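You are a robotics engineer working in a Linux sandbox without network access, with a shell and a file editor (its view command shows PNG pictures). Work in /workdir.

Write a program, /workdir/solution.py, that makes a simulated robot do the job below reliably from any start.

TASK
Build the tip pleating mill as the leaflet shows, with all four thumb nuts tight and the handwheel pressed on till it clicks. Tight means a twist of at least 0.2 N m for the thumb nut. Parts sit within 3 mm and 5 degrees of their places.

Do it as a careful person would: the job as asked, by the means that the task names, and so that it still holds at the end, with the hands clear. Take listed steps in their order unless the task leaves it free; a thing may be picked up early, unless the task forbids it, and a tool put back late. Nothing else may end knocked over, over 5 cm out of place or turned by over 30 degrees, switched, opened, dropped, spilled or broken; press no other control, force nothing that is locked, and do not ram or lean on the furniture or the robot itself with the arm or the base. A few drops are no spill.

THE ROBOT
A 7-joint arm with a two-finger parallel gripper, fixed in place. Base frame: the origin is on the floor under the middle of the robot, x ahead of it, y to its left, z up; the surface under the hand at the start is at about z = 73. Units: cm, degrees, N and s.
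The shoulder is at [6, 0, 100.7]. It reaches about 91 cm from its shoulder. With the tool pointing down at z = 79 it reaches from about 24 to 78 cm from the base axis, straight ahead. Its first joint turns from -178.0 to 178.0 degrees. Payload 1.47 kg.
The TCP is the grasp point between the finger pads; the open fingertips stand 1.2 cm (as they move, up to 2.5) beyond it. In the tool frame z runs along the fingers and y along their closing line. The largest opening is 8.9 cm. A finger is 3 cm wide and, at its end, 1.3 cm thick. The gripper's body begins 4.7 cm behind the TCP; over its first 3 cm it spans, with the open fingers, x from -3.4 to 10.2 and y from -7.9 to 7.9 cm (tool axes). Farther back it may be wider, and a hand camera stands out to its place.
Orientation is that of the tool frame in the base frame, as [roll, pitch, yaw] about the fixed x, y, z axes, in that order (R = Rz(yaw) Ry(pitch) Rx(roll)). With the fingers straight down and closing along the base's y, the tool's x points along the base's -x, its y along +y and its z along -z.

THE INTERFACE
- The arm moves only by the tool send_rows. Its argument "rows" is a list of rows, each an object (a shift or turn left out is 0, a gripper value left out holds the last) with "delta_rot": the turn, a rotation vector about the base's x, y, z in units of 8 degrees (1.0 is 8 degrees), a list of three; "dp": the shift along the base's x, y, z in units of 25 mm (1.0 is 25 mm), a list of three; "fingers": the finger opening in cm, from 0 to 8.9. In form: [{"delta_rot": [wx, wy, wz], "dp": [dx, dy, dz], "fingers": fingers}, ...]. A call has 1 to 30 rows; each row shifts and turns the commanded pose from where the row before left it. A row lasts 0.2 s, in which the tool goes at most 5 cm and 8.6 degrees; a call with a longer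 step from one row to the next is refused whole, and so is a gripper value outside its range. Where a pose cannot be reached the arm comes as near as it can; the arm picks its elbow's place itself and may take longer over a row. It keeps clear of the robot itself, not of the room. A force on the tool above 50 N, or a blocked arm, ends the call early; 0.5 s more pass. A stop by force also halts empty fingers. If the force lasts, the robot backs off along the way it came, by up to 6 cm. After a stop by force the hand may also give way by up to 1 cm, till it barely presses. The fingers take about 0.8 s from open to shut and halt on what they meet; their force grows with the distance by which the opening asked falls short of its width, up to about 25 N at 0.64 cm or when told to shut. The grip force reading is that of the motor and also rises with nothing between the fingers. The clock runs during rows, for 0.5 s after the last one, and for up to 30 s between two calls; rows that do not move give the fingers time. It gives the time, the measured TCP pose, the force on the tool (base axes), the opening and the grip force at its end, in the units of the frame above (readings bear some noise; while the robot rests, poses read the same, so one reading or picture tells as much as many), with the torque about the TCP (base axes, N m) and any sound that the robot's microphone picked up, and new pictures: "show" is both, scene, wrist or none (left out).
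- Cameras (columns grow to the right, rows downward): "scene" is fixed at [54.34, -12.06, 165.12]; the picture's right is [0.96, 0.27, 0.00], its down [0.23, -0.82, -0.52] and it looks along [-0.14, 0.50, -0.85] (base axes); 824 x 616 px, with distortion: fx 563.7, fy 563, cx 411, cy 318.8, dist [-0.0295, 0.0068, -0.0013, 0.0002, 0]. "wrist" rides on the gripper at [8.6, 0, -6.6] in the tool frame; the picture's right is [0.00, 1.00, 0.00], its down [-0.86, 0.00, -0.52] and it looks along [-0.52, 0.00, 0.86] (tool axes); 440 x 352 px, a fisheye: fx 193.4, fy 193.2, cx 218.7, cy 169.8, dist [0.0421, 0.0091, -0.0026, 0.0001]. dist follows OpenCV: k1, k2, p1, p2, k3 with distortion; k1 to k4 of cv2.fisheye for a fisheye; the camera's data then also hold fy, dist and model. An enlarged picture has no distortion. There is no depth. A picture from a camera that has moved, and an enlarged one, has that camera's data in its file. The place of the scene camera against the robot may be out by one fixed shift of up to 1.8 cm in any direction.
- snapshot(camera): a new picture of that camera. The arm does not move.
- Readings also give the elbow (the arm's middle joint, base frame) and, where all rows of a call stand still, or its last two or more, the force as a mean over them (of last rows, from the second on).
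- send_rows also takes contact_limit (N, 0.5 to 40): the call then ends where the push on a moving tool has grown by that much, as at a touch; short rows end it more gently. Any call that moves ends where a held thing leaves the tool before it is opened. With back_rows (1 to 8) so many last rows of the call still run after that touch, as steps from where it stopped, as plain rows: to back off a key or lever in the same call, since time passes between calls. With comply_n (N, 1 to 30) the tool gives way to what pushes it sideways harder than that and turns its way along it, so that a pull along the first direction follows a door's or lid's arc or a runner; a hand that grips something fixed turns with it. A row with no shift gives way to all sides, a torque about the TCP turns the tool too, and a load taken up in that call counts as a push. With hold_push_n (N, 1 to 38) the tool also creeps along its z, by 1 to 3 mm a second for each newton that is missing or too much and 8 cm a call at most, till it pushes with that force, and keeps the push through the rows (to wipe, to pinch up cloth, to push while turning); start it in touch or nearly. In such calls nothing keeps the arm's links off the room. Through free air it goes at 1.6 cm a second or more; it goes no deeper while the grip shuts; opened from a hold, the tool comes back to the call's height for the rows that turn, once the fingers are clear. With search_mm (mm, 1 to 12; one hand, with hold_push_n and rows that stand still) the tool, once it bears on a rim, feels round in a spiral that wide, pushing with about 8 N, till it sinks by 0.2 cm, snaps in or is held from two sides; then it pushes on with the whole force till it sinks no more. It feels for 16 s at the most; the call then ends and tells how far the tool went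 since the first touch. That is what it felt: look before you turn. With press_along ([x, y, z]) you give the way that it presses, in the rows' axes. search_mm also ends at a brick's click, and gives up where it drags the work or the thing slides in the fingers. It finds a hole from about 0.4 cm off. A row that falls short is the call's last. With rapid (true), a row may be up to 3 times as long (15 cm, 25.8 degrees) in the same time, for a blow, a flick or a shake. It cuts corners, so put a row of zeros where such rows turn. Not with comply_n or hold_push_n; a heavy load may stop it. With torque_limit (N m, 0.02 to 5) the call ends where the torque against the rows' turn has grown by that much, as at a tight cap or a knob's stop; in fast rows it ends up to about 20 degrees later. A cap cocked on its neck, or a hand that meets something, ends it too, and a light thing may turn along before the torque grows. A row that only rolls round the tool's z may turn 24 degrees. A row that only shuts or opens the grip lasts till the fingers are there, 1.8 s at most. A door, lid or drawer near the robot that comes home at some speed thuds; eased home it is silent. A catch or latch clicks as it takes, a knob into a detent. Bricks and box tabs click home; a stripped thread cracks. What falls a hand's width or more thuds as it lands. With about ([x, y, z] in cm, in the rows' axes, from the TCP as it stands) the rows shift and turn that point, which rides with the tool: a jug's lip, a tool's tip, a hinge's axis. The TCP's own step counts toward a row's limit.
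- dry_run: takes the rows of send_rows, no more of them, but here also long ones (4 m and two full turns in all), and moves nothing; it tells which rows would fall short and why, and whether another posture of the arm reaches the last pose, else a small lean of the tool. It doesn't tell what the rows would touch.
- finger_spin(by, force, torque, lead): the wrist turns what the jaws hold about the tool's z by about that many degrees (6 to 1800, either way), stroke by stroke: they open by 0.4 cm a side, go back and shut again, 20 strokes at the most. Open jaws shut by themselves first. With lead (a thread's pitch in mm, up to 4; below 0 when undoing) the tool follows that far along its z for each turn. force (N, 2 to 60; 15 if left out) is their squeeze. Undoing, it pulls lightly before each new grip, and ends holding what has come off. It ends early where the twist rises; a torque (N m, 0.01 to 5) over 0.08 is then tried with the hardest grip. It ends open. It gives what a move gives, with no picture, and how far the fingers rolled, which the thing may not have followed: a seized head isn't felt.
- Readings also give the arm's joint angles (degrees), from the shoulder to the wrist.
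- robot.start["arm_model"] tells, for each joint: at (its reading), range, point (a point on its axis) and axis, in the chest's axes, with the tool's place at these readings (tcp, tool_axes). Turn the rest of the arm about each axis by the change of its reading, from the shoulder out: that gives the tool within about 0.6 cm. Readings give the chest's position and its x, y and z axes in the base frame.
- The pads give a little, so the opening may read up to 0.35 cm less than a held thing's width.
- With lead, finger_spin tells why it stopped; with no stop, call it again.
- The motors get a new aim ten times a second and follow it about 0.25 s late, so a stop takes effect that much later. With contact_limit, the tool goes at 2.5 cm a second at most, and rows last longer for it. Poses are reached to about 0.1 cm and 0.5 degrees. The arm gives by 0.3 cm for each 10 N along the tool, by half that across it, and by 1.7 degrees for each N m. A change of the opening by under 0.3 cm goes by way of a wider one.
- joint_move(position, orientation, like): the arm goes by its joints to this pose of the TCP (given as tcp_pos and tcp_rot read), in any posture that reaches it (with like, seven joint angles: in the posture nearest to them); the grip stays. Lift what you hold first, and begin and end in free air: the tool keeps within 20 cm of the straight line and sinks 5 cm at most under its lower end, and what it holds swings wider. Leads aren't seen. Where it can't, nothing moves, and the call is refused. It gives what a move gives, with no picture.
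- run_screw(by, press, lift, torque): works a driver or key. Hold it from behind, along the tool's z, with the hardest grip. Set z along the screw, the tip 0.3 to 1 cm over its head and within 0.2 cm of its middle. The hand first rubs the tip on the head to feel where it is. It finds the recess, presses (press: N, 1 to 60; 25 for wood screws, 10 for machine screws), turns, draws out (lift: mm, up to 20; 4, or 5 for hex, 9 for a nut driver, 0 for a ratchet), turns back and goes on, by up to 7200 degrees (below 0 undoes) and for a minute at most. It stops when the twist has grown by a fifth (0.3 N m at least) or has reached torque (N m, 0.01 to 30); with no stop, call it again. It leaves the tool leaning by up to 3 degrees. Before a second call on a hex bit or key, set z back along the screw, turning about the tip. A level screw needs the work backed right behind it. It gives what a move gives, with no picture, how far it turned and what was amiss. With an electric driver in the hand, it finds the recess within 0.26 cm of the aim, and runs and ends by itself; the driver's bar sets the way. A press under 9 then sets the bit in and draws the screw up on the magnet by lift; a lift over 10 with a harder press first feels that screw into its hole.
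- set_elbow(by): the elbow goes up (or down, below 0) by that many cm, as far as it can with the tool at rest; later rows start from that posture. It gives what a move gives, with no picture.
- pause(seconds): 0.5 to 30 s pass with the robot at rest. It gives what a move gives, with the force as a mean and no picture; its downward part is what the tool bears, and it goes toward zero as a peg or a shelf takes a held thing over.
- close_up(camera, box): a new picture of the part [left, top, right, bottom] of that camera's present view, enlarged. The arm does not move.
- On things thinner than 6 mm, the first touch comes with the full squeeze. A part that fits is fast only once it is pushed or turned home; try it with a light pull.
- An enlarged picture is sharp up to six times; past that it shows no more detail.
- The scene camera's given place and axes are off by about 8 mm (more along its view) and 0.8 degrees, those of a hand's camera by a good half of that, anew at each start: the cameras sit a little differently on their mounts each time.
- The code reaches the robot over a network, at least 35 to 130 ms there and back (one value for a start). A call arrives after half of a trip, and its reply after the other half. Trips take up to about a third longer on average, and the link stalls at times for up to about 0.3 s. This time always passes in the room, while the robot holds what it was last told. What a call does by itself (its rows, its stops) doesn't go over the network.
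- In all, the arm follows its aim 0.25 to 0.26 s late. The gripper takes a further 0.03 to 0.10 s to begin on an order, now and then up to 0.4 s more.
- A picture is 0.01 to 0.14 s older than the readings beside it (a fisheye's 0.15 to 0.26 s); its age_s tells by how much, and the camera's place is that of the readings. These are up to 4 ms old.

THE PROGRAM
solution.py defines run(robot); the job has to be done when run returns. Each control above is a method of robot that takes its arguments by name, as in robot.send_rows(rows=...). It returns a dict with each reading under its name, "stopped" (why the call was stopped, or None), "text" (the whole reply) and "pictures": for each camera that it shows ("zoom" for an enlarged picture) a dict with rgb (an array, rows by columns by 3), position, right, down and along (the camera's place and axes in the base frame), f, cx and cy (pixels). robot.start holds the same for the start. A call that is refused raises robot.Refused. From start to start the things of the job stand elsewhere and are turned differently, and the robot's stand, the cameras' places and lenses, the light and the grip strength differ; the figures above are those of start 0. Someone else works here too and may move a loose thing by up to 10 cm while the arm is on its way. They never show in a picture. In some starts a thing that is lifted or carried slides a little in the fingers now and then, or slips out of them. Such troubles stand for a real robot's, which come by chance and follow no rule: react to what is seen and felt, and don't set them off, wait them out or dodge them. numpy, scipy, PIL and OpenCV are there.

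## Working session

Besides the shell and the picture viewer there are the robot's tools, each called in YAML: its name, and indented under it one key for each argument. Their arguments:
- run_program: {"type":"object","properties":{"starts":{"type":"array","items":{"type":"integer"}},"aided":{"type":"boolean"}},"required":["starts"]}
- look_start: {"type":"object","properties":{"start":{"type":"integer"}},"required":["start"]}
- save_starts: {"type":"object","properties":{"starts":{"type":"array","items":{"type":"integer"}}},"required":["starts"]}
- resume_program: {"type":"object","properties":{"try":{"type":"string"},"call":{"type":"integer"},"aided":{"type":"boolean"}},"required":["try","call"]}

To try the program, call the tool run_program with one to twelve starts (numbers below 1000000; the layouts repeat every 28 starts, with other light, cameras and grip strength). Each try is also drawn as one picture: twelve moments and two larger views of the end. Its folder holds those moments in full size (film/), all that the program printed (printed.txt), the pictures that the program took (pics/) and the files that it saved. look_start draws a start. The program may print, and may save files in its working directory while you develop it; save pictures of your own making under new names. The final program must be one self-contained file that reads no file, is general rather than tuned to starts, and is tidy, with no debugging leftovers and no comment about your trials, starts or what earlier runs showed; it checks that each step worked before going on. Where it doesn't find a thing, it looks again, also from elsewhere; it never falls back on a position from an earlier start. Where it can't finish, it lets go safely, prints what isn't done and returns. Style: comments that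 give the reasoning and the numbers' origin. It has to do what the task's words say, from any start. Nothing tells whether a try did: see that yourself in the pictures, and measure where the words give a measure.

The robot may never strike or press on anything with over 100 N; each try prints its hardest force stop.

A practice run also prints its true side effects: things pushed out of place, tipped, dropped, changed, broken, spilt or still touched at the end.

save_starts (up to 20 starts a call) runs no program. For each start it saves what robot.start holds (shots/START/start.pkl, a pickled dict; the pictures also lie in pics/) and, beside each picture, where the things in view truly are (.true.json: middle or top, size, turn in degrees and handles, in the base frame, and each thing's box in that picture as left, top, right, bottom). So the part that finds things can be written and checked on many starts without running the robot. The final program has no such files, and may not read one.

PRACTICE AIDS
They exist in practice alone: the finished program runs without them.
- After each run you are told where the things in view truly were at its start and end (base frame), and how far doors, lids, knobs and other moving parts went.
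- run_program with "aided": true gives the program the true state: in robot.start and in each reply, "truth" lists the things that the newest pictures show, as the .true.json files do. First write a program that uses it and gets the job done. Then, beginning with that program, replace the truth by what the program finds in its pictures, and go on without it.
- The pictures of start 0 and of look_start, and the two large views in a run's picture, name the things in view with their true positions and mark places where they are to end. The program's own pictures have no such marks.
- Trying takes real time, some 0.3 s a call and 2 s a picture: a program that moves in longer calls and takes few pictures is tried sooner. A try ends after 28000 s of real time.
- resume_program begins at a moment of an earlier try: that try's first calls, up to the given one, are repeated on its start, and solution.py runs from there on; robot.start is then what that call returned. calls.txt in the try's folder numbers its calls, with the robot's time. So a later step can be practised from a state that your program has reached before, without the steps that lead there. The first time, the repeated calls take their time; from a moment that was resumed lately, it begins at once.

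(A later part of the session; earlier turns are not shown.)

```bash
cd /workdir; cat src/10_geometry.py src/20_kit.py
```

```text
import contextlib
import functools
import itertools

import cv2
import numpy as np
from scipy import fft
from scipy.ndimage import gaussian_filter, maximum_filter1d
from scipy.spatial.transform import Rotation

# ----------------------------------------------------------------------------
# Poses and solids.  Lengths are in cm; a pose is a 4 x 4 matrix.
# ----------------------------------------------------------------------------
EX, EY, EZ = np.eye(3)


def unit(v):
    return v / np.maximum(np.linalg.norm(v, axis=-1, keepdims=True), 1e-12)


def turn(axis, degrees):
    return cv2.Rodrigues(np.radians(degrees) * unit(np.asarray(axis, float)))[0]


def turn_vector(R):
    """The rotation vector of R, in degrees."""
    return Rotation.from_matrix(R).as_rotvec(degrees=True)


def pose(p=(0, 0, 0), R=np.eye(3)):
    T = np.eye(4)
    T[:3, :3], T[:3, 3] = R, p
    return T


def flat_pose(x, y, z, yaw):
    return pose((x, y, z), turn(EZ, yaw))


def inverse(T):
    return pose(-T[:3, :3].T @ T[:3, 3], T[:3, :3].T)


def apply(T, points):
    return np.asarray(points, float) @ T[:3, :3].T + T[:3, 3]


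def shifted(T, by):
    return pose(T[:3, 3] + by, T[:3, :3])


def bearing(v):
    return float(np.degrees(np.arctan2(v[1], v[0])))


def heading(degrees):
    return np.array([np.cos(np.radians(degrees)), np.sin(np.radians(degrees)), 0.0])


def wrap(degrees):
    return (degrees + 180.0) % 360.0 - 180.0


def angle_apart(A, B):
    """The turn between two poses (or between many), in degrees."""
    return np.degrees(np.arccos(np.clip(((A * B)[..., :3, :3].sum((-1, -2)) - 1) / 2, -1, 1)))


def angle_between(a, b):
    return float(np.degrees(np.arccos(np.clip(unit(a) @ unit(b), -1, 1))))


class Box:
    """A box between two corners, along the axes of its owner; all edges but the top ones may be rounded."""

    def __init__(self, lo, hi, rounding=0.0):
        lo, hi = np.minimum(lo, hi).astype(float), np.maximum(lo, hi).astype(float)
        self.mid, self.half, self.rounding = (lo + hi) / 2, (hi - lo) / 2, rounding

    def distance(self, p):
        d = np.abs(p - self.mid) - self.half
        return np.linalg.norm(np.maximum(d, 0), axis=-1) + np.minimum(d.max(-1), 0)

    def hides(self, eye, p, grow):
        """Which of the sight lines from eye to the points p pass through it."""
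        d, half = p - eye, self.half + grow - 0.3 * self.rounding
        d = np.where(np.abs(d) < 1e-9, 1e-9, d)
        a, b = (self.mid - half - eye) / d, (self.mid + half - eye) / d
        return np.maximum(np.minimum(a, b).max(-1), 0) < np.minimum(np.maximum(a, b).min(-1), 1)

    def corners(self):
        return self.mid + self.half * np.array(list(itertools.product((-1, 1), repeat=3)))

    def skin(self, step):
        grid = np.stack(np.meshgrid(*[np.linspace(-h, h, int(2 * h / step) + 2) for h in self.half]), -1).reshape(-1, 3)
        return self.mid + grid[(np.abs(grid) > self.half - 1e-6).any(1)]

    def edges(self, eye, step):
        out = []
        for k in range(3):
            i, j = (k + 1) % 3, (k + 2) % 3
            for si, sj in itertools.product((-1, 1), repeat=2):
                u, v, along = si * np.eye(3)[i], sj * np.eye(3)[j], np.eye(3)[k]
                a = self.mid + (u + v) * self.half
                faces = [n for n in (u, v) if n @ (eye - a) > 0]
                if self.rounding and (u + v)[2] <= 0:
                    # A rounded edge shows only as an outline, where the sight line grazes it.
                    grazed = unit(np.cross(along, eye - a))
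                    a += self.rounding * (grazed * np.sign(grazed @ (u + v)) - u - v)
                    faces *= len(faces) == 1
                if faces:
                    along = along * (self.half[k] - self.rounding)
                    out.append(line(a - along, a + along, step))
        return out


class Rod:
    """A cylinder along axis 0, 1 or 2 of its owner, from lo to hi on that axis."""

    def __init__(self, axis, at, radius, lo, hi):
        self.k, self.others = axis, [i for i in range(3) if i != axis]
        self.radius, self.half = radius, abs(hi - lo) / 2
        self.mid = np.zeros(3)
        self.mid[self.others], self.mid[axis] = at, (lo + hi) / 2

    def distance(self, p):
        q = p - self.mid
        a, b = np.linalg.norm(q[..., self.others], axis=-1) - self.radius, np.abs(q[..., self.k]) - self.half
        return np.hypot(np.maximum(a, 0), np.maximum(b, 0)) + np.minimum(np.maximum(a, b), 0)

    def hides(self, eye, p, grow):
        o, d = eye - self.mid, p - eye
        d = np.where(np.abs(d) < 1e-9, 1e-9, d)
        o2, d2 = o[self.others], d[:, self.others]
        a, b = (d2 * d2).sum(1), d2 @ o2
        disc = b * b - a * (o2 @ o2 - (self.radius + grow) ** 2)
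        root = np.sqrt(np.maximum(disc, 0))
        s, t = (-self.half - grow - o[self.k]) / d[:, self.k], (self.half + grow - o[self.k]) / d[:, self.k]
        enter = np.maximum(np.maximum((-b - root) / a, np.minimum(s, t)), 0)
        leave = np.minimum(np.minimum((-b + root) / a, np.maximum(s, t)), 1)
        return (disc > 0) & (enter < leave)

    def corners(self):
        axis = np.eye(3)[self.k]
        return np.vstack([ring(self.mid + s * self.half * axis, self.k, self.radius, self.radius * 0.39)[0]
                          for s in (-1, 1)])

    def skin(self, step):
        rings = [(h, self.radius) for h in np.linspace(-self.half, self.half, int(2 * self.half / step) + 2)]
        rings += [(h, r) for h in (-self.half, self.half) for r in np.arange(0, self.radius, step)]
        return np.vstack([ring(self.mid + h * np.eye(3)[self.k], self.k, r, step)[0] for h, r in rings])

    def edges(self, eye, step):
        axis, o = np.eye(3)[self.k], eye - self.mid
        across = o - o[self.k] * axis
        far = np.linalg.norm(across)
        out = []
        for s in (-1, 1):
            centre = self.mid + s * self.half * axis
            p, t = ring(centre, self.k, self.radius, step)
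            seen = (((eye - p) * (p - centre)).sum(1) > 0) | (s * o[self.k] > self.half)
            out.append((p[seen], t[seen]))
            if far > self.radius * 1.05:
                c = self.radius / far
                side = self.radius * (c * unit(across) + s * np.sqrt(1 - c * c) * np.cross(axis, unit(across)))
                out.append(line(self.mid + side - self.half * axis, self.mid + side + self.half * axis, step))
        return out


def line(a, b, step):
    """Points along a straight edge, and their tangents."""
    a, b = np.asarray(a, float), np.asarray(b, float)
    n = max(1, int(round(np.linalg.norm(b - a) / step)))
    return a + np.outer((np.arange(n) + 0.5) / n, b - a), np.tile(unit(b - a), (n, 1))


def ring(centre, axis, radius, step):
    """Points along a round edge, and their tangents."""
    n = max(12, int(round(2 * np.pi * radius / step)))
    a = 2 * np.pi * np.arange(n) / n
    u, v = np.eye(3)[(axis + 1) % 3], np.eye(3)[(axis + 2) % 3]
    return (centre + radius * (np.outer(np.cos(a), u) + np.outer(np.sin(a), v)),
            np.outer(-np.sin(a), u) + np.outer(np.cos(a), v))


def rim(centre, axis, side, radius):
    """A mark: the rim of a hole in the face that looks along side * axis."""
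    return (*ring(np.array(centre, float), axis, radius, 0.08), side * np.eye(3)[axis])


class Shape:
    """A thing as solids, less its grooves, with marks on its faces.

    A mark is (points, tangents, the face's normal).  Solids in `plain` hide and
    block, but have no edges to be fitted.
    """

    def __init__(self, solids, marks=(), grooves=(), plain=()):
        self.solids, self.marks, self.grooves = list(solids), list(marks), list(grooves)
        self.all = self.solids + list(plain)
        self.hulls = [s.corners() for s in self.all]
        self.corners = np.vstack(self.hulls)
        self.mid = (self.corners.min(0) + self.corners.max(0)) / 2
        self.size = np.linalg.norm(self.corners - self.mid, axis=1).max()

    @functools.lru_cache(None)
    def skin(self, step):
        """Points all over its surface, no more than `step` apart."""
        return np.vstack([s.skin(step) for s in self.all])

    def distance(self, p):
        return np.min([s.distance(p) for s in self.all], axis=0)

    def apart(self, A, B):
        """The farthest that a point of it moves between two poses."""
        return np.linalg.norm(apply(A, self.corners) - apply(B, self.corners), axis=1).max()

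    def outside(self, A, B):
        """How far, at pose B, it stands out of the room that it takes at pose A."""
        return self.distance(apply(inverse(A) @ B, self.corners)).max()

    def hides(self, eye, p, grow):
        return np.any([s.hides(eye, p, grow) for s in self.all], axis=0)

    def edges(self, eye, step):
        """Points and tangents of the edges that are seen from eye (own axes)."""
        out = [e for s in self.solids for e in s.edges(eye, step)]
        for groove in self.grooves:
            out = [(p[groove.distance(p) > 0.1], t[groove.distance(p) > 0.1]) for p, t in out]
        marks = [mark for mark in self.marks if unit(eye - mark[0][0]) @ mark[2] > 0.25]
        p, t = (np.vstack([e[k] for e in out + marks]) for k in (0, 1))
        # A mark may lie a little under its face, which then must not hide it.
        keep = ~self.hides(eye, np.vstack([e[0] for e in out] + [m[0] + 0.15 * m[2] for m in marks]), -0.01)
        return p[keep], t[keep]


# ----------------------------------------------------------------------------
# The kit and the hand.  All sizes were measured in enlarged pictures from
# several sides.  The mill's axes: z up from the bench, x along the rollers
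# toward the handwheel, y from the feed guide toward the catch tray.
# ----------------------------------------------------------------------------
BENCH_HEIGHT = 73.0         # as the task gives it; checked with the hand camera
SIDES = (-1, 1)
STUD_X, STUD_Y, STUD_TOP = 5.6, 2.8, 11.35
PLATE_TOP, PLINTH_TOP, POST_TOP, PIN_TOP = 1.2, 3.6, 6.05, 7.15
STUDS = [(i * STUD_X, j * STUD_Y) for j in SIDES[::-1] for i in SIDES]
POSTS = [(-1.9, -5.2), (-1.9, -8.8)]
SHAFT_END = 10.0

WOOD_TINT = ((-0.07, 0.07), (-0.09, 0.09), (-0.8, 0.5))      # see TopView for what a tint is
UPRIGHT = np.eye(3)


class Pinch:
    """Two faces to grip by: their middle, the closing axis, their distance, how far the fingertips may go
    past the middle, how much less this hold is liked than the best, and how far it may move off the middle."""

    def __init__(self, middle, axis, width, depths=(1.0, 0.6, 0.3, 0.0), cost=0.0, room=(0, 0, 0)):
        self.middle, self.axis, self.width = np.array(middle, float), axis, width
        self.depths, self.cost, self.room = depths, cost, np.array(room)


class Kind:
    """A kind of thing.

    alike: the turns (about `pivot`) that leave it as it was.  rests: the ways that it can lie,
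    first the one it has in the mill.  sway: the tilt from which it still falls back into each.
    """

    def __init__(self, name, shape, tint, pinches=(), alike=(UPRIGHT,), pivot=(0, 0, 0), rests=(UPRIGHT,), sway=(0,)):
        self.name, self.shape, self.tint, self.pinches, self.sway = name, shape, tint, pinches, np.array(sway)
        self.alike = np.array([pose(pivot, R) @ inverse(pose(pivot)) for R in alike])
        self.rests = [pose((0, 0, -(shape.corners @ R[2]).min()), R) for R in rests]
        self.ups = np.array([(rest @ self.alike)[:, 2, :3] for rest in self.rests])     # the vertical in its axes

    def nearest_rest(self, T):
        """Which of its rests a pose (or each of many) is nearest to, and the tilt from it."""
        cosines = np.einsum("...i,rai->...ra", T[..., 2, :3], self.ups).max(-1)
        return cosines.argmax(-1), np.degrees(np.arccos(np.clip(cosines.max(-1), -1, 1)))

    def settled(self, T, level):
        """The pose that it falls into from T, on a surface at that level."""
        ups = self.ups.reshape(-1, 3) @ T[:3, :3].T
        up = ups[ups[:, 2].argmax()]
        T = moved(T, [swing(unit(np.cross(up, EZ)), apply(T, self.shape.mid))], [np.radians(angle_between(up, EZ))])
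        return shifted(T, (level - apply(T, self.shape.corners)[:, 2].min()) * EZ)


def round_about(axis):
    return [turn(axis, a) for a in range(0, 360, 15)]


def block_kind(name, height, grooves, tint):
    """A bearing block along y, standing on z = 0, with its two holes and its half bearings."""
    body = Box((-0.89, -3.79, 0), (0.89, 3.79, height))
    marks = [rim((0, s * STUD_Y, z), 2, side, 0.34) for s in SIDES for z, side in ((0.12, -1), (height - 0.12, 1))]
    for z, s in itertools.product(grooves, SIDES):
        p, t, normal = rim((s * 0.89, 0, z), 0, s, 0.53)
        within = body.distance(p) < 1e-6
        marks += [(p[within], t[within], normal),
                  (*line((-0.89, s * 0.53, z), (0.89, s * 0.53, z), 0.12), EZ if z else -EZ)]
    shape = Shape([body], marks, [Rod(0, (0, z), 0.53, -1, 1) for z in grooves])
    middle, alike, rests = (0, 0, height / 2), [UPRIGHT, turn(EZ, 180)], [UPRIGHT, turn(EY, 90)]
    if len(grooves) == 2:
        alike += [turn(EX, 180), turn(EY, 180)]
    else:
        rests += [turn(EY, 180)]
    pinches = [Pinch(middle, 0, 1.8, room=(0, 3, height / 2 - 0.75)), Pinch(middle, 1, 7.6, cost=1.5),
               Pinch(middle, 2, height, cost=1.0, room=(0, 3, 0))]
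    sway = [30, 30, 30] if height < 2.5 else [15, 30]       # it topples at atan(width / height)
    return Kind(name, shape, tint, pinches, alike, middle, rests, sway)


def roller_kind(name, right_end, tint):
    shape = Shape([Rod(0, (0, 0), 1.5, -3, 3), Rod(0, (0, 0), 0.8, -4.5, 4.5), Rod(0, (0, 0), 0.49, -6.83, right_end)])
    ends = [UPRIGHT, turn(EZ, 180)] if right_end == 6.83 else [UPRIGHT]
    return Kind(name, shape, tint, [Pinch((0, 0, 0), 1, 2.95, (1.0, 0.7), room=(1.5, 0, 0))],
                [E @ R for E in ends for R in round_about(EX)])


BASE = Kind("base", Shape(
    [Box((-7.95, -11.45, 0), (7.95, 10.95, PLATE_TOP)), Box((1.42, -7.78, PLATE_TOP), (2.38, -6.22, POST_TOP))]
    + [Box((s * 4.53, -3.96, PLATE_TOP), (s * 6.67, 3.96, PLINTH_TOP)) for s in SIDES]
    + [Box((s * 2.96, 4.28, PLATE_TOP), (s * 3.24, 10.12, 1.88)) for s in SIDES]
    + [Box((s * 1.0, y, PLATE_TOP), (s * 2.96, y + 0.28, 1.88)) for s in SIDES for y in (4.28, 9.84)]
    + [Rod(2, at, 0.29, PLINTH_TOP, STUD_TOP) for at in STUDS]
    + [Rod(2, at, 0.79, PLATE_TOP, POST_TOP) for at in POSTS]
    + [Rod(2, at, 0.29, POST_TOP, PIN_TOP) for at in POSTS]), ((-0.4, -0.08), (-0.55, -0.15), (-1.8, -0.35)))
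UPRIGHTS = Shape(BASE.shape.solids[1:])
BOARD = Kind("board", Shape([Box((-11.5, -6, 0), (11.5, 6, 0.75))]), ((0.0, 0.22), (-0.22, 0.08), (-1.6, -0.4)))

BROWN = block_kind("brown block", 1.5, [1.5], ((0.1, 0.45), (0.2, 1.1), (-1.5, -0.2)))
WHITE = block_kind("white block", 3.0, [0, 3.0], ((-0.25, -0.03), (-0.35, -0.09), (-0.6, 0.7)))
BLUE = block_kind("blue block", 2.0, [0], ((-1.3, -0.27), (-1.4, -0.48), (-1.8, 0.2)))
STEEL = roller_kind("steel roller", 9.94, ((-0.3, -0.03), (-0.42, -0.13), (-1.5, 0.7)))
BRASS = roller_kind("brass roller", 6.83, ((-0.07, 0.36), (0.25, 1.7), (-1.8, 0.5)))
NUT = Kind("thumb nut",
           Shape([Rod(2, (0, 0), 1.26, 0.38, 1.5)], [rim((0, 0, 1.5), 2, 1, 0.33), rim((0, 0, 0), 2, -1, 0.7)],
                 plain=[Rod(2, (0, 0), 0.7, 0, 0.38)]),
           ((-0.35, 0.03), (-0.55, -0.08), (-2.8, -0.45)),
           [Pinch((0, 0, 0.94), 0, 2.58, (0.6, 0.3)), Pinch((0, 0, 0.6), 0, 2.58, (0.6, 0.3), cost=1.5),
            Pinch((0, 0, 0.75), 2, 1.5, (1.0, 0.6), cost=1.0)],
           round_about(EZ), rests=[UPRIGHT, turn(EX, 90), turn(EX, 180)], sway=[30, 15, 30])
WHEEL = Kind("handwheel",
             Shape([Rod(0, (0, 0), 2.49, 0, 1.38), Rod(0, (0, 0), 2.41, 1.38, 1.78)],
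                   [rim((0, 0, 0), 0, -1, 0.67)], plain=[Rod(0, (0, 0), 1.7, 1.78, 2.08)]),
             ((0.62, 2.5), (-0.5, 0.22), (-2.6, -0.1)),
             [Pinch((0.7, 0, 0), 1, 5.0, (1.0, 0.7)), Pinch((1.2, 0, 0), 1, 5.0, (0.7, 0.4), cost=2.0)],
             round_about(EX), rests=[UPRIGHT, turn(EY, -90), turn(EY, 90)], sway=[0, 30, 30])
TRAY = Kind("catch tray",
            Shape([Box((-2.8, -2.5, 0), (2.8, 2.5, 3), rounding=0.4)],
                  [(*line((s * 2.52, -2, 3), (s * 2.52, 2, 3), 0.15), EZ) for s in SIDES]
                  + [(*line((-2.3, s * 2.22, 3), (2.3, s * 2.22, 3), 0.15), EZ) for s in SIDES]),
            ((0.27, 1.0), (0.25, 1.9), (-1.8, 0.1)),
            [Pinch((0, 0, 1.8), 0, 5.6, room=(0, 1.3, 0.7)), Pinch((0, 0, 1.8), 1, 5.0, room=(1.5, 0, 0.7))],
            [UPRIGHT, turn(EZ, 180)], rests=[UPRIGHT, turn(EX, 90), turn(EY, 90), turn(EX, 180)],
            sway=[45, 15, 15, 30])
GUIDE = Kind("feed guide",
             Shape([Box((-2.8, -4.2, 0), (2.8, 4.2, 0.48)), Box((-1.09, -4.2, 0.48), (-0.31, 2.96, 2.07))],
                   [rim((-1.92, y, z), 2, side, 0.4) for y in (1.0, -2.6) for z, side in ((0, -1), (0.48, 1))]),
             ((-0.08, 0.18), (0.35, 2.2), (-0.7, 0.5)),
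             [Pinch((-0.7, -0.6, 1.65), 0, 0.8, room=(0, 2.5, 0)), Pinch((-0.7, -0.62, 1.5), 1, 7.16, cost=1.5),
              Pinch((0, 0, 0.6), 1, 8.4, cost=4.0), Pinch((0, 0, 0.3), 0, 5.6, cost=5.0, room=(0, 2.5, 0))],
             # Upside down it lies on its rib and on one of its long edges.
             rests=[UPRIGHT, turn(EY, 180 - 27), turn(EY, 180 + 43)], sway=[70, 0, 0])

# The leaflet's steps in their order: what goes where in the mill's axes.
SHAFT_HEIGHT = 5.1
STEPS = ([(BROWN, (s * STUD_X, 0, PLINTH_TOP)) for s in SIDES] + [(STEEL, (0, 0, SHAFT_HEIGHT))]
         + [(WHITE, (s * STUD_X, 0, SHAFT_HEIGHT)) for s in SIDES] + [(BRASS, (0, 0, 8.1))]
         + [(BLUE, (s * STUD_X, 0, 8.1)) for s in SIDES] + [(NUT, (*at, 10.1)) for at in STUDS]
         + [(WHEEL, (8.6, 0, SHAFT_HEIGHT)), (TRAY, (0, 7.2, PLATE_TOP)), (GUIDE, (0, -6.2, POST_TOP))])

WIDEST = 8.9
# The hand camera's place in the tool frame, as the pictures' data give it.
CAMERA = pose((8.63, 0, -6.62), np.column_stack([EY, unit(np.array([-0.8562, 0, -0.5167])),
                                                 unit(np.array([-0.5167, 0, 0.8562]))]))


def tip_length(opening):
    """How far the fingertips stand beyond the TCP: they swing on 5.5 cm links (fitted to touches of the bench)."""
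    return np.sqrt(5.5 ** 2 - (opening / 2 - 0.9) ** 2) - 2.98


def finger_solids(opening, tip):
    h = opening / 2
    out = []
    for s in SIDES:
        out += [Box((-1.55, s * h, tip - 4.7), (1.55, s * (h + 0.75), tip)),                  # pad
                Box((-0.85, s * (h + 0.7), tip - 4.7), (0.85, s * (h + 1.4), tip - 1.0)),     # its backing
                Box((-1.45, s * min(h + 0.2, 3.0), -4.7), (1.45, s * (h + 1.6), tip - 4.0)),  # inner link
                Box((-1.1, s * (h + 1.4), -4.9), (1.1, s * (h + 3.3), min(tip - 4.9, -3.0)))]  # knuckle
    return out


HAND_BODY = [Box((-2.9, -5.3, -7.5), (2.9, 5.3, -4.7)), Box((-3.9, -5.3, -16), (3.9, 5.3, -7.5)),
             Box((-0.7, -8.7, -9.5), (0.7, 8.7, -4.7)), Box((-5.8, -1.8, -12.5), (-3, 1.8, -7.5)),
             Box((-4.6, -4.6, -30), (4.6, 4.6, -16))]
CAMERA_BODY = [Box((7.5, -1.4, -10.5), (11.2, 1.4, -6.4)), Box((3, -0.7, -13.5), (8.5, 0.7, -8.8))]


@functools.lru_cache(None)
def hand_shape(width, play=0.0):
    """The hand round a thing of that width, the fingers opened by `play` but as long as when shut on it."""
    return Shape(finger_solids(min(width + play, WIDEST), tip_length(width)) + HAND_BODY + CAMERA_BODY)


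def hand_screen(opening):
    """What of the hand stands in the hand camera's view."""
    return Shape(finger_solids(opening, tip_length(opening)) + HAND_BODY[:3])
```

```bash
cd /workdir; cat src/30_views.py src/40_arm.py
```

```text
# ----------------------------------------------------------------------------
# Pictures, and fitting shapes to their edges
# ----------------------------------------------------------------------------
class View:
    """One picture with its camera.  `mount` is the camera's error, as a pose in its own axes."""

    def __init__(self, picture, mount=np.eye(4), hand=None):
        self.rgb = np.ascontiguousarray(picture["rgb"])
        self.height, self.width = self.rgb.shape[:2]
        axes = np.column_stack([picture["right"], picture["down"], picture["along"]])
        self.given = pose(picture["position"], Rotation.from_matrix(axes).as_matrix())
        self.f = np.array([picture["f"], picture.get("fy", picture["f"])])
        self.c = np.array([picture["cx"], picture["cy"]])
        self.dist, self.model = picture.get("dist"), picture.get("model")
        self.hand = hand        # (shape, pose) of the gripper, which hides things
        self.smooth = None
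        self.set_mount(mount)

    def set_mount(self, mount):
        self.T = self.given @ mount
        self.eye = self.T[:3, 3]

    def to_pixels(self, q):
        """Pixels of points given in the camera's axes; far outside where they can't be seen."""
        if self.model == "fisheye":
            r = np.maximum(np.hypot(q[..., 0], q[..., 1]), 1e-9)
            a = np.arctan2(r, q[..., 2])
            bent = a * np.polyval([*self.dist[::-1], 1], a * a)
            m, seen = q[..., :2] * (bent / r)[..., None], a < 1.05    # the lens' circle ends at 60 degrees
        else:
            m = q[..., :2] / np.maximum(q[..., 2:], 1e-3)
            r2 = (m * m).sum(-1)
            seen = (q[..., 2] > 0.5) & (r2 < 6)
            if self.model == "radial":
                k1, k2, p1, p2, k3 = self.dist
                x, y = m[..., 0], m[..., 1]
                seen &= r2 < 1.5
                m = m * (1 + r2 * (k1 + r2 * (k2 + r2 * k3)))[..., None] + np.stack(
                    [2 * p1 * x * y + p2 * (r2 + 2 * x * x), p1 * (r2 + 2 * y * y) + 2 * p2 * x * y], -1)
        return np.where(seen[..., None], m * self.f + self.c, -1e4)

    def project(self, points):
        return self.to_pixels((np.asarray(points, float) - self.eye) @ self.T[:3, :3])

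    def inside(self, px, border=0):
        return ((px[..., 0] >= border) & (px[..., 0] <= self.width - 1 - border)
                & (px[..., 1] >= border) & (px[..., 1] <= self.height - 1 - border))

    def hidden(self, points, screens=()):
        """Which points lie behind the gripper or one of the (shape, pose) screens."""
        out = np.zeros(len(points), bool)
        for shape, T in [*screens, *([self.hand] if self.hand else [])]:
            back = inverse(T)
            out |= shape.hides(apply(back, self.eye), apply(back, points), 0.03)
        return out

    def colours(self, px):
        if self.smooth is None:
            self.smooth = cv2.GaussianBlur(self.rgb.astype(np.float32), (0, 0), 0.7)
        px = px.astype(np.float32)
        return cv2.remap(self.smooth, px[..., 0], px[..., 1], cv2.INTER_LINEAR, borderMode=cv2.BORDER_REPLICATE)


class Edges:
    """The edges of a posed shape in one view, and the colour steps found across them."""
    KEPT = 5        # steps kept for each point

    def __init__(self, view, shape, T, reach, screens=(), step=0.3):
        self.view = view
        local, tangent = shape.edges(apply(inverse(T), view.eye), step)
        p = apply(T, local)
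        px = view.project(p)
        keep = view.inside(px, 4) & ~view.hidden(p, screens)
        self.p, self.px, self.tangent = p[keep], px[keep], tangent[keep] @ T[:3, :3].T
        self.count = len(self.p)
        if not self.count:
            return
        along = view.project(self.p + 0.01 * self.tangent) - self.px
        self.scale = view.f[0] / np.linalg.norm(self.p - view.eye, axis=1)          # pixels per cm
        # An edge that is seen end on crowds its points together; they count for less.
        self.share = np.minimum(np.linalg.norm(along, axis=1) / (0.01 * self.scale), 1)
        along = unit(along)
        self.normal = along[:, ::-1] * [1, -1]
        n = int(np.clip(reach * self.scale.mean(), 4, 50))
        across = np.arange(-n - 1, n + 2)
        grid = self.px[:, None] + across[None, :, None] * self.normal[:, None]
        profile = np.mean([view.colours(grid + s * along[:, None]) for s in (-1.5, 0, 1.5)], axis=0)
        # A step counts by its size against the brightness, so that dark faces count too.
        slope = np.linalg.norm(profile[:, 2:] - profile[:, :-2], axis=2)
        slope /= np.sqrt(profile[:, 1:-1].mean(axis=(1, 2))[:, None] + 20)
        a, b, c = slope[:, :-2], slope[:, 1:-1], slope[:, 2:]
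        peak = (b >= a) & (b > c) & (b > 0.3)
        offset = across[2:-2] + np.where(peak, (a - c) / np.minimum(2 * (a - 2 * b + c), -1e-6), 0)
        strength = np.where(peak, b / (b + 1.5), 0)
        best = np.argsort(-strength * np.exp(-(offset / n) ** 2), axis=1)[:, :self.KEPT]
        self.offset, self.strength = np.take_along_axis(offset, best, 1), np.take_along_axis(strength, best, 1)

    def rates(self, moves):
        """How fast each point crosses its edge (pixels) with each of the small moves."""
        return np.column_stack([((self.view.project(self.p + 1e-3 * apply(m, self.p)) - self.px)
                                 * self.normal).sum(1) * 1e3 for m in moves])

    def support(self, spread=0.05):
        """0 to 1: how well the edges lie on steps of the picture."""
        sigma = np.maximum(spread * self.scale, 1.0)
        near = (self.strength * np.exp(-0.5 * (self.offset / sigma[:, None]) ** 2)).max(1)
        return float(np.average(near, weights=self.share))


class Outline:
    """A thing's edges just as one picture shows them.  In later fits it stands in for the
    shape, whose small faults (chamfers, roundings) then don't read as a move.

    The edges are sought round the pose `fitted`, and kept in the axes of the pose T.
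    """

    def __init__(self, view, shape, fitted, T):
        self.size, e = shape.size, Edges(view, shape, fitted, 0.3, step=0.15)
        self.p = self.tangent = np.zeros((0, 3))
        if e.count:
            pull = e.strength * np.exp(-0.5 * (e.offset / (0.12 * e.scale[:, None])) ** 2)
            offset, keep = e.offset[np.arange(e.count), pull.argmax(1)], (pull.max(1) > 0.25) & (e.share > 0.3)
            across = unit(np.cross(e.tangent, e.p - view.eye))
            rate = ((view.project(e.p + 0.01 * across) - e.px) * e.normal).sum(1) / 0.01
            self.p = apply(inverse(T), (e.p + across * (offset / rate)[:, None])[keep])
            self.tangent = e.tangent[keep] @ T[:3, :3]

    def edges(self, eye, step):
        return self.p, self.tangent


def settle_edges(edges, rates, wide, narrow, stiffness, at=0.0):
    """The amounts of some small moves that bring edges onto their steps.

    Each point is drawn to the steps near it, and `near` shrinks from wide to
    narrow (cm).  stiffness holds each amount toward -at.
    """
    J = np.vstack(rates)
    offset, strength, scale, share = (np.concatenate([getattr(e, k) for e in edges])
                                      for k in ("offset", "strength", "scale", "share"))
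    x = np.zeros(J.shape[1])
    for spread in np.geomspace(wide, narrow, 14):
        sigma = np.maximum(spread * scale, 0.9)
        gap = offset - (J @ x)[:, None]
        w = strength * np.exp(-0.5 * (gap / sigma[:, None]) ** 2)
        total = w.sum(1)
        pull, weight = (w * gap).sum(1) / (total + 1e-9), share * total / (total + 0.3) / sigma ** 2
        x += np.linalg.solve(J.T @ (J * weight[:, None]) + np.diag(stiffness),
                             J.T @ (weight * pull) - stiffness * (x + at))
    return x


def slide(direction):
    """The small move of one cm along a direction."""
    return pose(direction, np.zeros((3, 3)))


def swing(axis, about):
    """The small move of one radian about an axis through a point."""
    W = np.cross(np.eye(3), axis)
    return pose(-W @ about, W)


def moved(T, moves, amounts):
    m = sum(a * m for a, m in zip(amounts, moves))
    R = cv2.Rodrigues(np.array([m[2, 1], m[0, 2], m[1, 0]]))[0]
    return pose(T[:3, 3] + apply(m, T[:3, 3]), R @ T[:3, :3])


# ----------------------------------------------------------------------------
# The arm
# ----------------------------------------------------------------------------
def pointing_down(azimuth):
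    """The tool's axes with the fingers down and the camera toward that bearing."""
    x = heading(azimuth)
    return np.column_stack([x, np.cross(-EZ, x), -EZ])


class Arm:
    """Sends poses as rows, keeps track of the commanded pose, and takes pictures."""
    ROW_CM, ROW_DEGREES = 2.5, 8.0      # the rows' units

    def __init__(self, robot):
        self.robot = robot
        self.mount = np.eye(4)          # the hand camera's mounting error, once it is known
        self.note(robot.start)
        self.aim = self.tool.copy()
        model = robot.start["arm_model"]
        shoulder, _, _, elbow, _, wrist, flange = np.array(model["point"])
        self.shoulder = shoulder + robot.start["chest position"]
        self.upper_arm, self.forearm = np.linalg.norm(elbow - shoulder), np.linalg.norm(wrist - elbow)
        self.forearm_offset = angle_between(wrist - elbow, np.array(model["axis"][4]))
        z = np.array(model["axis"][6])
        self.hand_length = (np.array(model["tcp"]) - wrist) @ z
        self.wrist_offset = np.linalg.norm(np.cross(flange - wrist, z))

    def note(self, reply):
        self.reply = reply
        self.tool = pose(reply["tcp_pos"], Rotation.from_euler("xyz", reply["tcp_rot"], degrees=True).as_matrix())
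        self.opening = reply["opening"]
        self.force = np.array(reply.get("mean force", reply["contact_force"]))

    def wrist(self, T):
        """Where the forearm ends at a pose of the tool (or at many)."""
        z = T[..., :3, 2]
        flange = T[..., :3, 3] - self.hand_length * z
        back = self.shoulder - flange
        return flange + self.wrist_offset * unit(back - (back * z).sum(-1, keepdims=True) * z)

    def slack(self, T):
        """By how much the arm could stretch further at a pose; below 0 it is out of reach."""
        return self.upper_arm + self.forearm - np.linalg.norm(self.wrist(T) - self.shoulder, axis=-1)

    def bend(self, T):
        """How far the tool points down from the forearm's axis at a pose; through 0 the wrist would flip."""
        d, z = self.wrist(T) - self.shoulder, T[..., :3, 2]
        far = np.linalg.norm(d, axis=-1)
        cosine = (self.forearm ** 2 + far ** 2 - self.upper_arm ** 2) / (2 * self.forearm * far)
        forearm = np.arcsin(d[..., 2] / far) - np.arccos(np.clip(cosine, -1, 1))
        return np.degrees(forearm - np.arctan2(z[..., 2], (z * unit(d * [1, 1, 0])).sum(-1))) - self.forearm_offset

    def spin(self, T):
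        """The angle of the last joint at a pose: 0 with the camera on the side away from the robot."""
        x, y, outward = T[..., :3, 0], T[..., :3, 1], (self.wrist(T) - self.shoulder) * [1, 1, 0]
        return np.degrees(np.arctan2((outward * y).sum(-1), (outward * x).sum(-1)))

    def unfold(self, T):
        """A pose as bearing, radius and height from the shoulder, lean (2), and spin of the last joint."""
        d = T[:3, 3] - self.shoulder
        R = turn(EZ, -bearing(d)) @ T[:3, :3]
        lean = unit(np.cross(-EZ, R[:, 2])) * angle_between(-EZ, R[:, 2])
        upright = Rotation.from_rotvec(-lean, degrees=True).as_matrix() @ R
        return np.array([bearing(d), np.hypot(d[0], d[1]), d[2], lean[0], lean[1], bearing(upright[:, 0])])

    def fold(self, q):
        R = turn(EZ, q[0]) @ Rotation.from_rotvec([q[3], q[4], 0], degrees=True).as_matrix() @ pointing_down(q[5])
        return pose(self.shoulder + q[1] * heading(q[0]) + q[2] * EZ, R)

    def drawn_in(self, T, spare=0.7):
        """The pose, brought toward the shoulder as far as it takes to reach it."""
        inward = -unit((T[:3, 3] - self.shoulder) * [1, 1, 0])
        for _ in range(4):
            T = shifted(T, inward * max(0.0, spare - self.slack(T)))
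        return T

    def line(self, a, b, step=3.5):
        """Poses on the way from a to b that keep 33 cm from the robot's axis and never turn the
        last joint through its stop."""
        qa, qb = self.unfold(a), self.unfold(b)
        last_joint = -self.reply["joint angles"][6]
        qa[5] = last_joint + wrap(qa[5] - last_joint)
        d = qb - qa
        angle = abs(wrap(d[0]) + d[5]) + np.hypot(d[3], d[4]) + np.radians(abs(wrap(d[0]))) * np.hypot(qa[3], qa[4])
        n = int(np.ceil(max(np.linalg.norm(b[:3, 3] - a[:3, 3]) / step, angle / 7.0, 1)))
        poses = []
        for t in np.linspace(0, 1, n + 1):
            p, q = (1 - t) * a[:3, 3] + t * b[:3, 3] - self.shoulder, qa + t * d
            q[:2] = bearing(p), max(np.hypot(p[0], p[1]), min(33, qa[1], qb[1]))
            poses.append(self.fold(q))
        return poses

    @staticmethod
    def straight(a, b, step=3.5, degrees=7.5):
        w = turn_vector(b[:3, :3] @ a[:3, :3].T)
        n = int(np.ceil(max(np.linalg.norm(b[:3, 3] - a[:3, 3]) / step, np.linalg.norm(w) / degrees, 1)))
        return [pose(a[:3, 3] + t * (b[:3, 3] - a[:3, 3]),
                     Rotation.from_rotvec(t * w, degrees=True).as_matrix() @ a[:3, :3])
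                for t in np.arange(1, n + 1) / n]

    def rows(self, poses):
        rows, last = [], self.aim
        for T in poses:
            w = turn_vector(T[:3, :3] @ last[:3, :3].T)
            rows.append({"dp": ((T[:3, 3] - last[:3, 3]) / self.ROW_CM).tolist(),
                         "delta_rot": (w / self.ROW_DEGREES).tolist()})
            last = T
        return rows

    def follow(self, poses, fingers=None, rest=0, **options):
        """Go through the poses.  Returns why the arm stopped on the way, or None."""
        # A row may go 5 cm and 8.6 degrees at most.
        between = [T for a, b in zip(poses, poses[1:]) for T in self.straight(a, b, 4.8, 8.4)]
        poses = poses[:1] + between + poses[-1:] * rest
        while poses:
            poses = self.straight(self.aim, poses[0], 4.8, 8.4) + poses[1:]
            part, poses = poses[:30], poses[30:]
            rows = self.rows(part)
            if fingers is not None:
                rows[0]["fingers"] = float(fingers)
            self.note(self.robot.send_rows(rows=rows, **options))
            self.track(part[-1], 0.15 if np.abs([row["dp"] for row in rows[-4:]]).max() > 0.25 else 0.4)
            if self.reply["stopped"]:
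                return self.reply["stopped"]
        return None

    def track(self, wanted, trust):
        """Update the commanded pose, which drifts by some 0.04 cm a call.  The arm ends a slow move 0.05 cm
        from it and a fast one up to 0.3 cm, so a reading is trusted in part; after a stop it is all there is."""
        off, w = self.tool[:3, 3] - wanted[:3, 3], turn_vector(self.tool[:3, :3] @ wanted[:3, :3].T)
        near = not self.reply["stopped"] and np.linalg.norm(off) < 0.7
        self.aim = pose(wanted[:3, 3] + (trust if near else 1) * off,
                        Rotation.from_rotvec(w * (0.2 if near and np.linalg.norm(w) < 0.8 else 1),
                                             degrees=True).as_matrix() @ wanted[:3, :3])

    def is_at(self, T, within=0.35):
        return np.linalg.norm(self.tool[:3, 3] - T[:3, 3]) < within and angle_apart(self.tool, T) < 2

    def heard(self, sound):
        return any(line.startswith("heard") and sound in line for line in self.reply["text"].splitlines())

    def move(self, T, step=3.5, **options):
        return self.follow(self.straight(self.aim, T, step), **options)

    def grip(self, opening):
        self.note(self.robot.send_rows(rows=[{"fingers": float(opening)}]))
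        return self.opening

    def feel_for_hole(self, way, force):
        """Bear along a way and feel round for 0.4 cm till the held thing sinks in."""
        self.note(self.robot.send_rows(rows=[{}] * 5, hold_push_n=force, search_mm=4, press_along=way.tolist()))
        # The arm has given way to the force that is left: 0.03 cm a newton along the tool, half of it across.
        R = self.tool[:3, :3]
        self.aim = shifted(self.tool, -R @ ([0.015, 0.015, 0.03] * (self.force @ R)))

    def spin_fingers(self, **arguments):
        self.note(self.robot.finger_spin(**arguments))
        self.aim = self.tool.copy()

    def raise_elbow(self):
        """The elbow wanders sideways as the hand turns; the reckoning of reach and room takes it to be on top."""
        outward = unit((self.wrist(self.tool) - self.shoulder) * [1, 1, 0])
        if abs(np.cross(outward, self.reply["elbow"] - self.shoulder)[2]) > 10:
            self.note(self.robot.set_elbow(by=20))
            self.wait()     # the tool sways meanwhile, and a picture is up to 0.26 s older than its readings

    def is_twisted(self):
        """Has the wrist come out flipped, which costs it much of its reach, or has a joint met its end?"""
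        return self.reply["joint angles"][5] < 0 < self.bend(self.tool) - 20 or "at its end" in self.reply["text"]

    def untwist(self):
        """Go by the joints into the plain posture: elbow on top, and the hand 35 cm over the bench."""
        azimuth = self.unfold(self.tool)[0]
        T = self.fold([azimuth, 42, 8, 0, 0, 0])
        orientation = Rotation.from_matrix(T[:3, :3]).as_euler("xyz", degrees=True)
        with contextlib.suppress(self.robot.Refused):
            self.note(self.robot.joint_move(position=T[:3, 3].tolist(), orientation=orientation.tolist(),
                                            like=[azimuth, -10, 0, 110, 0, 80, 0]))
            self.aim = self.tool.copy()

    def wait(self, seconds=0.6):
        self.note(self.robot.pause(seconds=seconds))

    def view(self, picture):
        tool = View(picture).given @ inverse(CAMERA)
        view = View(picture, self.mount, (hand_screen(self.opening), tool))
        view.tool = tool
        return view

    def look(self):
        """The hand camera's whole picture."""
        return self.view(self.robot.snapshot(camera="wrist")["pictures"]["wrist"])

    def look_at(self, points, margin=5):
        """An enlarged picture of the hand camera round some points; None if they are out of view."""
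        lens = View(self.robot.start["pictures"]["wrist"])
        px = lens.to_pixels(apply(inverse(self.tool @ CAMERA @ self.mount), points))
        px = px[lens.inside(px, 2)]
        if len(px) < 0.5 * len(points):
            return None
        mid, half = (px.min(0) + px.max(0)) / 2, np.maximum((px.max(0) - px.min(0)) / 2 + margin, 30)
        box = np.concatenate([np.maximum(mid - half, 0), np.minimum(mid + half, [lens.width, lens.height])])
        return self.view(self.robot.close_up(camera="wrist", box=box.tolist())["pictures"]["zoom"])
```

```bash
cd /workdir; cat src/60_planning.py
```

```text
# ----------------------------------------------------------------------------
# Choosing grasps and ways
# ----------------------------------------------------------------------------
RELEASE_PLAY = 0.8          # how much wider than a part the fingers open to let go


@functools.lru_cache(None)
def grasps(kind, fine):
    """The grasps of a kind of part: the tool's poses in the part's axes, the widths and the costs.

    The hand may lean about the closing line and hold the part off the pads' middle; that lets
    a leaning hand pinch a low part with the corners of its pads.  The fine set also has
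    shallower holds, and holds away from the part's middle.
    """
    out = []
    for pinch in kind.pinches:
        offsets = itertools.product(*[np.linspace(-r, r, 1 + 2 * int(np.ceil(r / 1.5))) for r in pinch.room * fine])
        depths = pinch.depths + (pinch.depths[-1] - 0.3,) * fine
        for offset, side, lean in itertools.product(offsets, SIDES, np.arange(0, 360, 7.5 if fine else 15)):
            y = side * np.eye(3)[pinch.axis]
            z = turn(y, lean) @ np.eye(3)[pinch.axis - 1]
            x = np.cross(y, z)
            for aside, depth in itertools.product((0, -0.45, 0.45, -0.9, 0.9), depths):
                tcp = pinch.middle + offset - aside * x + (depth - tip_length(pinch.width)) * z
                out.append((pose(tcp, np.column_stack([x, y, z])), pinch.width,
                            pinch.cost + np.abs(offset).sum() + abs(aside) + 1.5 * (depths[0] - depth)))
    return [np.array(column) for column in zip(*out)]


class Plan:
    """Grip a part with the tool at `pick`, from that opening, which leaves it at the pose `gripped`;
    let go of it when it has the pose `goal`."""

    def __init__(self, pick, width, opening, gripped, goal, cost, final):
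        self.pick, self.width, self.opening = pick, width, min(opening, WIDEST)
        self.gripped, self.goal, self.cost, self.final = gripped, goal, cost, final


class Planner:
    """Plans for one part among the things as they are known now.  A fine planner is for
    awkward places: it tries more grasps, with the fingers opened less.  With `askew` the hand meets
    the part's near end by that many degrees off square, and the fingers turn it as they shut."""
    MOST_LEAN = 62          # beyond this the hand's body meets the bench, and the reach grows no more
    MOST_SPIN = 160         # the last joint ends at 175 degrees

    def __init__(self, arm, bench, part, fine, askew=0):
        self.arm, self.bench, self.part, self.kind, self.fine = arm, bench, part, part.kind, fine
        self.play = 3.5 if askew else 0.7 if fine else 1.3
        ends = apply(part.T, self.kind.pinches[0].middle + np.outer(SIDES, self.kind.pinches[0].room))
        near_end = min(ends, key=lambda end: np.linalg.norm(end - arm.shoulder))
        self.gripped = pose(near_end, turn(EZ, askew)) @ pose(-near_end) @ part.T
        self.cloud = np.vstack([apply(T, shape.skin(0.3)) for shape, T in bench.things(part)])
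        self.cloud = self.cloud[self.cloud[:, 2] > bench.height + 0.1].astype(np.float32)
        self.floor = np.maximum(cv2.erode(bench.relief(part), np.ones((3, 3))), 0.2)
        self.stances = np.array([pose(R=pointing_down(azimuth) @ turn(EY, lean)) for azimuth in range(0, 360, 30)
                                 for lean in np.linspace(-60, 60, 17 if fine else 9)])

    def comfort(self, tools, width, fair_lean=25):
        """What each tool pose costs for its lean, its reach and its nearness to unknown things;
        infinite where it can't be taken, or has a corner of the hand in the bench or a thing."""
        arm, bench = self.arm, self.bench
        lean = np.degrees(np.arccos(np.clip(-tools[:, 2, 2], -1, 1)))
        slack, spin = arm.slack(tools), np.abs(arm.spin(tools))
        inward = -(tools[:, :3, 2] * unit((tools[:, :3, 3] - arm.shoulder) * [1, 1, 0])).sum(1)
        cost = ((lean / fair_lean) ** 2 + 0.6 * np.maximum(2.5 - slack, 0) + 4 * np.maximum(inward, 0)
                + np.maximum(spin - 130, 0) / 20 + np.clip(15 - arm.bend(tools), 0, 15) / 10)
        ok = (lean < self.MOST_LEAN) & (slack > 0.3) & (spin < self.MOST_SPIN) & (np.abs(tools[:, 2, 1]) < 0.72)
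        corners = hand_shape(width, self.play).corners @ tools[ok, :3, :3].transpose(0, 2, 1) + tools[ok, None, :3, 3]
        above = corners[..., 2] - bench.height
        room = bench.chart.read(bench.room_behind, corners) + np.maximum(above - 15, 0)
        sunk = (above < bench.chart.read(self.floor, corners)).any(1)
        cost[ok] += np.where(sunk, np.inf, 2 * np.maximum(1.5 - room.min(1), 0))
        return np.where(ok, cost, np.inf)

    def crowding(self, tool, width, play, own):
        """What a tool pose costs for the least gap between the things (the part itself at pose `own`)
        and the forearm or the hand, with the hand's way in along its z."""
        cloud = np.vstack([self.cloud, apply(own, self.part.shape.skin(0.3))])
        wrist = self.arm.wrist(tool)
        tall, along = cloud[cloud[:, 2] > wrist[2] - 9] - wrist, unit(self.arm.shoulder - wrist)
        if (np.linalg.norm(tall - np.outer(np.maximum(tall @ along, 0), along), axis=1) < 7).any():
            return np.inf
        q = apply(inverse(tool), cloud)
        q = q[(np.abs(q - [3, 0, -13]) < [9.5, 9.7, 16.5]).all(1)]
        gap = 0.8
        for box in hand_shape(width, play).all:
            d = q - box.mid
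            d[:, :2] = np.abs(d[:, :2])     # not so along z: the box has swept all that lies behind it
            gap = (d - box.half).max(1).min(initial=gap)
            if gap < 0.12:
                return np.inf
        return 4 * (0.8 - gap) ** 2 / 0.8

    def picks(self, most=3000):
        """Ways to grip the part where it lies, about in the order of their cost: (cost, tool pose, width)."""
        G, widths, costs = grasps(self.kind, self.fine)
        tools = (self.gripped @ self.kind.alike[:, None] @ G).reshape(-1, 4, 4)
        widths, costs = np.tile(widths, len(self.kind.alike)), np.tile(costs, len(self.kind.alike))
        # Turns that leave the part as it was give the same tool pose more than once.
        keys = np.round(np.column_stack([tools[:, :3].reshape(-1, 12), widths]), 3) + 0.0
        keep = np.unique(keys, axis=0, return_index=True)[1]
        tools, widths, costs = tools[keep], widths[keep], costs[keep]
        for width in set(widths):
            costs[widths == width] += self.comfort(tools[widths == width], width)
        costs += angle_apart(tools, self.arm.tool) / 200
        for T in self.part.shunned:
            costs += 6 * ((angle_apart(tools, T) < 25) & (np.linalg.norm(tools[:, :3, 3] - T[:3, 3], axis=1) < 2))
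        return [(costs[i], tools[i], widths[i]) for i in np.argsort(costs)[:most] if np.isfinite(costs[i])]

    def best_place(self, pick, width, goals, costs, limit, final):
        """The cheapest of some poses to bring the part to, if gripped at `pick`: (cost, pose)."""
        tools = goals @ inverse(self.gripped) @ pick
        # A part goes in best with the tool upright; a nut only so, as it is spun about the tool's z.
        fair_lean = 50 if not final else 1 if self.kind is NUT else 12
        costs = costs + self.comfort(tools, width, fair_lean) + angle_apart(tools, pick) / 300
        best = (limit, None)
        for i in np.argsort(costs)[:8]:
            if costs[i] < best[0]:
                cost = costs[i] + self.crowding(tools[i], width, RELEASE_PLAY, goals[i])
                if cost < best[0]:
                    best = (cost, goals[i])
        return best

    def best_plan(self, picks, places, least, final, limit):
        """The cheapest plan under a limit.  places(pick, width) gives poses, and costs of `least` or more."""
        best = None
        for cost, pick, width in picks:
            if cost + least >= limit:
                break
            cost += self.crowding(pick, width, self.play, self.part.T)
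            if cost + least < limit:
                place_cost, goal = self.best_place(pick, width, *places(pick, width), limit - cost, final)
                if goal is not None:
                    best = Plan(pick, width, width + self.play, self.gripped, goal, cost + place_cost, final)
                    limit = best.cost - 0.05
        return best

    def asides(self, pick, width, spots, worth):
        """Poses in which a grasp can set the part down at some spots, and their costs.  It may be let go
        on an edge, to tip into the rest that is wanted, or up to 1.2 cm high where the fingers would
        meet the bench first.  `worth` has a cost for each rest."""
        kind, shape = self.kind, self.part.shape
        poses = self.stances @ inverse(pick) @ self.gripped
        rest, tilt = kind.nearest_rest(poses)
        keep = tilt < kind.sway[rest] + 3
        poses, costs = poses[keep], (worth[rest] + tilt / 20)[keep]
        costs += angle_apart(poses[:, None], self.bench.base @ kind.alike).min(1) / 120
        poses[:, :2, 3] = -poses[:, :2, :3] @ shape.mid
        poses[:, 2, 3] = -(poses[:, 2, :3] @ shape.corners.T).min(1)
        heights = (poses @ inverse(self.gripped) @ pick)[:, 2]
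        fall = np.maximum(0.25 - heights[:, 3] - (heights[:, :3] @ hand_shape(width, self.play).corners.T).min(1), 0)
        poses[:, 2, 3] += fall
        costs += np.where(fall < 1.2, 2 * (fall > 0) + 5 * fall, np.inf)
        return (np.concatenate([pose(spot) @ poses for spot in spots]),
                np.concatenate([costs + 0.5 * k for k in range(len(spots))]))

    def plan(self, goal):
        """Straight to the goal if one grasp suits both ends; else to a free place, to be gripped anew."""
        part, picks, goals = self.part, self.picks(), goal @ self.kind.alike
        direct = self.best_plan(picks, lambda *_: (goals, 0.0), 0.0, True, 30)
        spots, rest = self.bench.free_spots(part), self.kind.nearest_rest(part.T)[0]
        if not spots or direct and (direct.cost < 6 or part.set_aside and rest == 0):
            return direct
        # The nearer its rest to the one in the mill, the better; round parts may roll.  Moving it
        # without turning it over pays only once.
        worth = 12.0 * np.arange(len(self.kind.rests)) + (10 if self.kind in (STEEL, BRASS, WHEEL) else 4)
        worth[rest] += 15 * (part.set_aside + (rest > 0))
        return self.best_plan(picks, lambda *grasp: self.asides(*grasp, spots, worth), worth.min(), False,
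                              direct.cost if direct else 100) or direct

    def resting_place(self, width):
        """Where to set down the part that the tool holds now; None if there is no such place."""
        tool, spots = self.arm.tool, self.bench.free_spots(self.part)
        worth = 12.0 * np.arange(len(self.kind.rests))
        return self.best_place(tool, width, *self.asides(tool, width, spots, worth), 100, False)[1] if spots else None


def plan_for(arm, bench, part, goal):
    """The best plan for a part, or None.  The fine search is slow, so it is left for hard cases."""
    plan = Planner(arm, bench, part, fine=False).plan(goal)
    if plan is None or plan.cost > 30:
        fine = Planner(arm, bench, part, fine=True).plan(goal)
        if plan is None or fine and fine.cost < plan.cost - 5:
            plan = fine
    # At the end of its reach the hand can only point away from the robot, whichever way the part lies.
    for askew in (20, -20, 35, -35):
        plan = plan or Planner(arm, bench, part, fine=True, askew=askew).plan(goal)
    return plan


def step_out(bench, part, tool, width):
    """The sideways step after which a gripped part can go straight up: none, unless it lies under
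    something, such as the shaft's end."""
    cloud = np.vstack([apply(T, shape.skin(0.3)) for shape, T in bench.things(part)])
    foot = apply(part.T, part.shape.corners)[:, 2].min()
    cloud = cloud[(cloud[:, 2] > foot + 0.3) & (np.linalg.norm((cloud - part.middle)[:, :2], axis=1) < 14)]

    def gap(shift):
        return min(shape.distance(apply(inverse(T), cloud - shift)).min(initial=9)
                   for shape, T in ((part.shape, part.T), (hand_shape(width), tool)))

    least = min(0.3, gap(0) - 0.1)
    for length, azimuth in [(0, 0), *itertools.product((1, 2, 3, 4.5), range(0, 360, 30))]:
        step = length * heading(azimuth)
        way = [t * step + 0.3 * EZ for t in (0.25, 0.5, 0.75)] + [step + z * EZ for z in np.arange(0.3, 12, 0.5)]
        if all(gap(shift) > least for shift in way):
            return step
    return np.zeros(3)


def lifts_for(arm, bench, poses, load=None):
    """How far each pose must rise for the hand and its load (points in the tool's axes) to be 2 cm over everything."""
    points = np.vstack([hand_shape(round(arm.opening, 1)).skin(2.0), *([] if load is None else [load])])
    relief = bench.height + bench.skyline(2.5) + 2.0
    return np.array([max(0, (bench.chart.read(relief, p) - p[:, 2]).max()) for p in (apply(T, points) for T in poses)])


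def way_over(arm, bench, goal, load=None):
    """Poses from here to the goal that pass over everything.  The way stays low where it can,
    so that nothing has far to fall."""
    poses = arm.line(arm.aim, goal)
    lifts = lifts_for(arm, bench, poses, load) if bench else np.zeros(1)
    if not lifts.any():
        return [arm.drawn_in(T, 0.3) for T in poses]
    # Rise a row early, come down a row late, and leave no dip between two obstacles.
    z = np.array([T[2, 3] for T in poses]) + maximum_filter1d(lifts, 3)
    z = np.minimum(np.maximum.accumulate(z), np.maximum.accumulate(z[::-1])[::-1])
    rows = np.arange(len(z))
    z = (z - 3.0 * np.abs(rows[:, None] - rows)).max(1)
    raised = [arm.drawn_in(shifted(T, (height - T[2, 3]) * EZ), 0.3) for T, height in zip(poses, z)]
    return arm.straight(arm.aim, raised[0]) + raised + raised[-1:] + arm.straight(raised[-1], goal)


def travel(arm, bench, goal, load=None, **options):
    """Go to a pose over everything, and once more if the arm had to be untwisted.  False if it didn't get there."""
    stopped = arm.follow(way_over(arm, bench, goal, load), rest=2, **options)
    if not stopped and arm.is_twisted():
        # Leaning outward, even a flipped wrist can rise; the joints' way needs free air round it.
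        azimuth, *_, spin = arm.unfold(arm.tool)
        stopped = arm.follow(way_over(arm, bench, arm.fold([azimuth, 45, 6, 0, -20, spin]), load))
        if not stopped and arm.tool[2, 3] > BENCH_HEIGHT + 25:
            arm.untwist()
            stopped = arm.reply["stopped"] or arm.follow(way_over(arm, bench, goal, load), rest=2, **options)
    return not stopped and arm.is_at(goal, 1.0)
```

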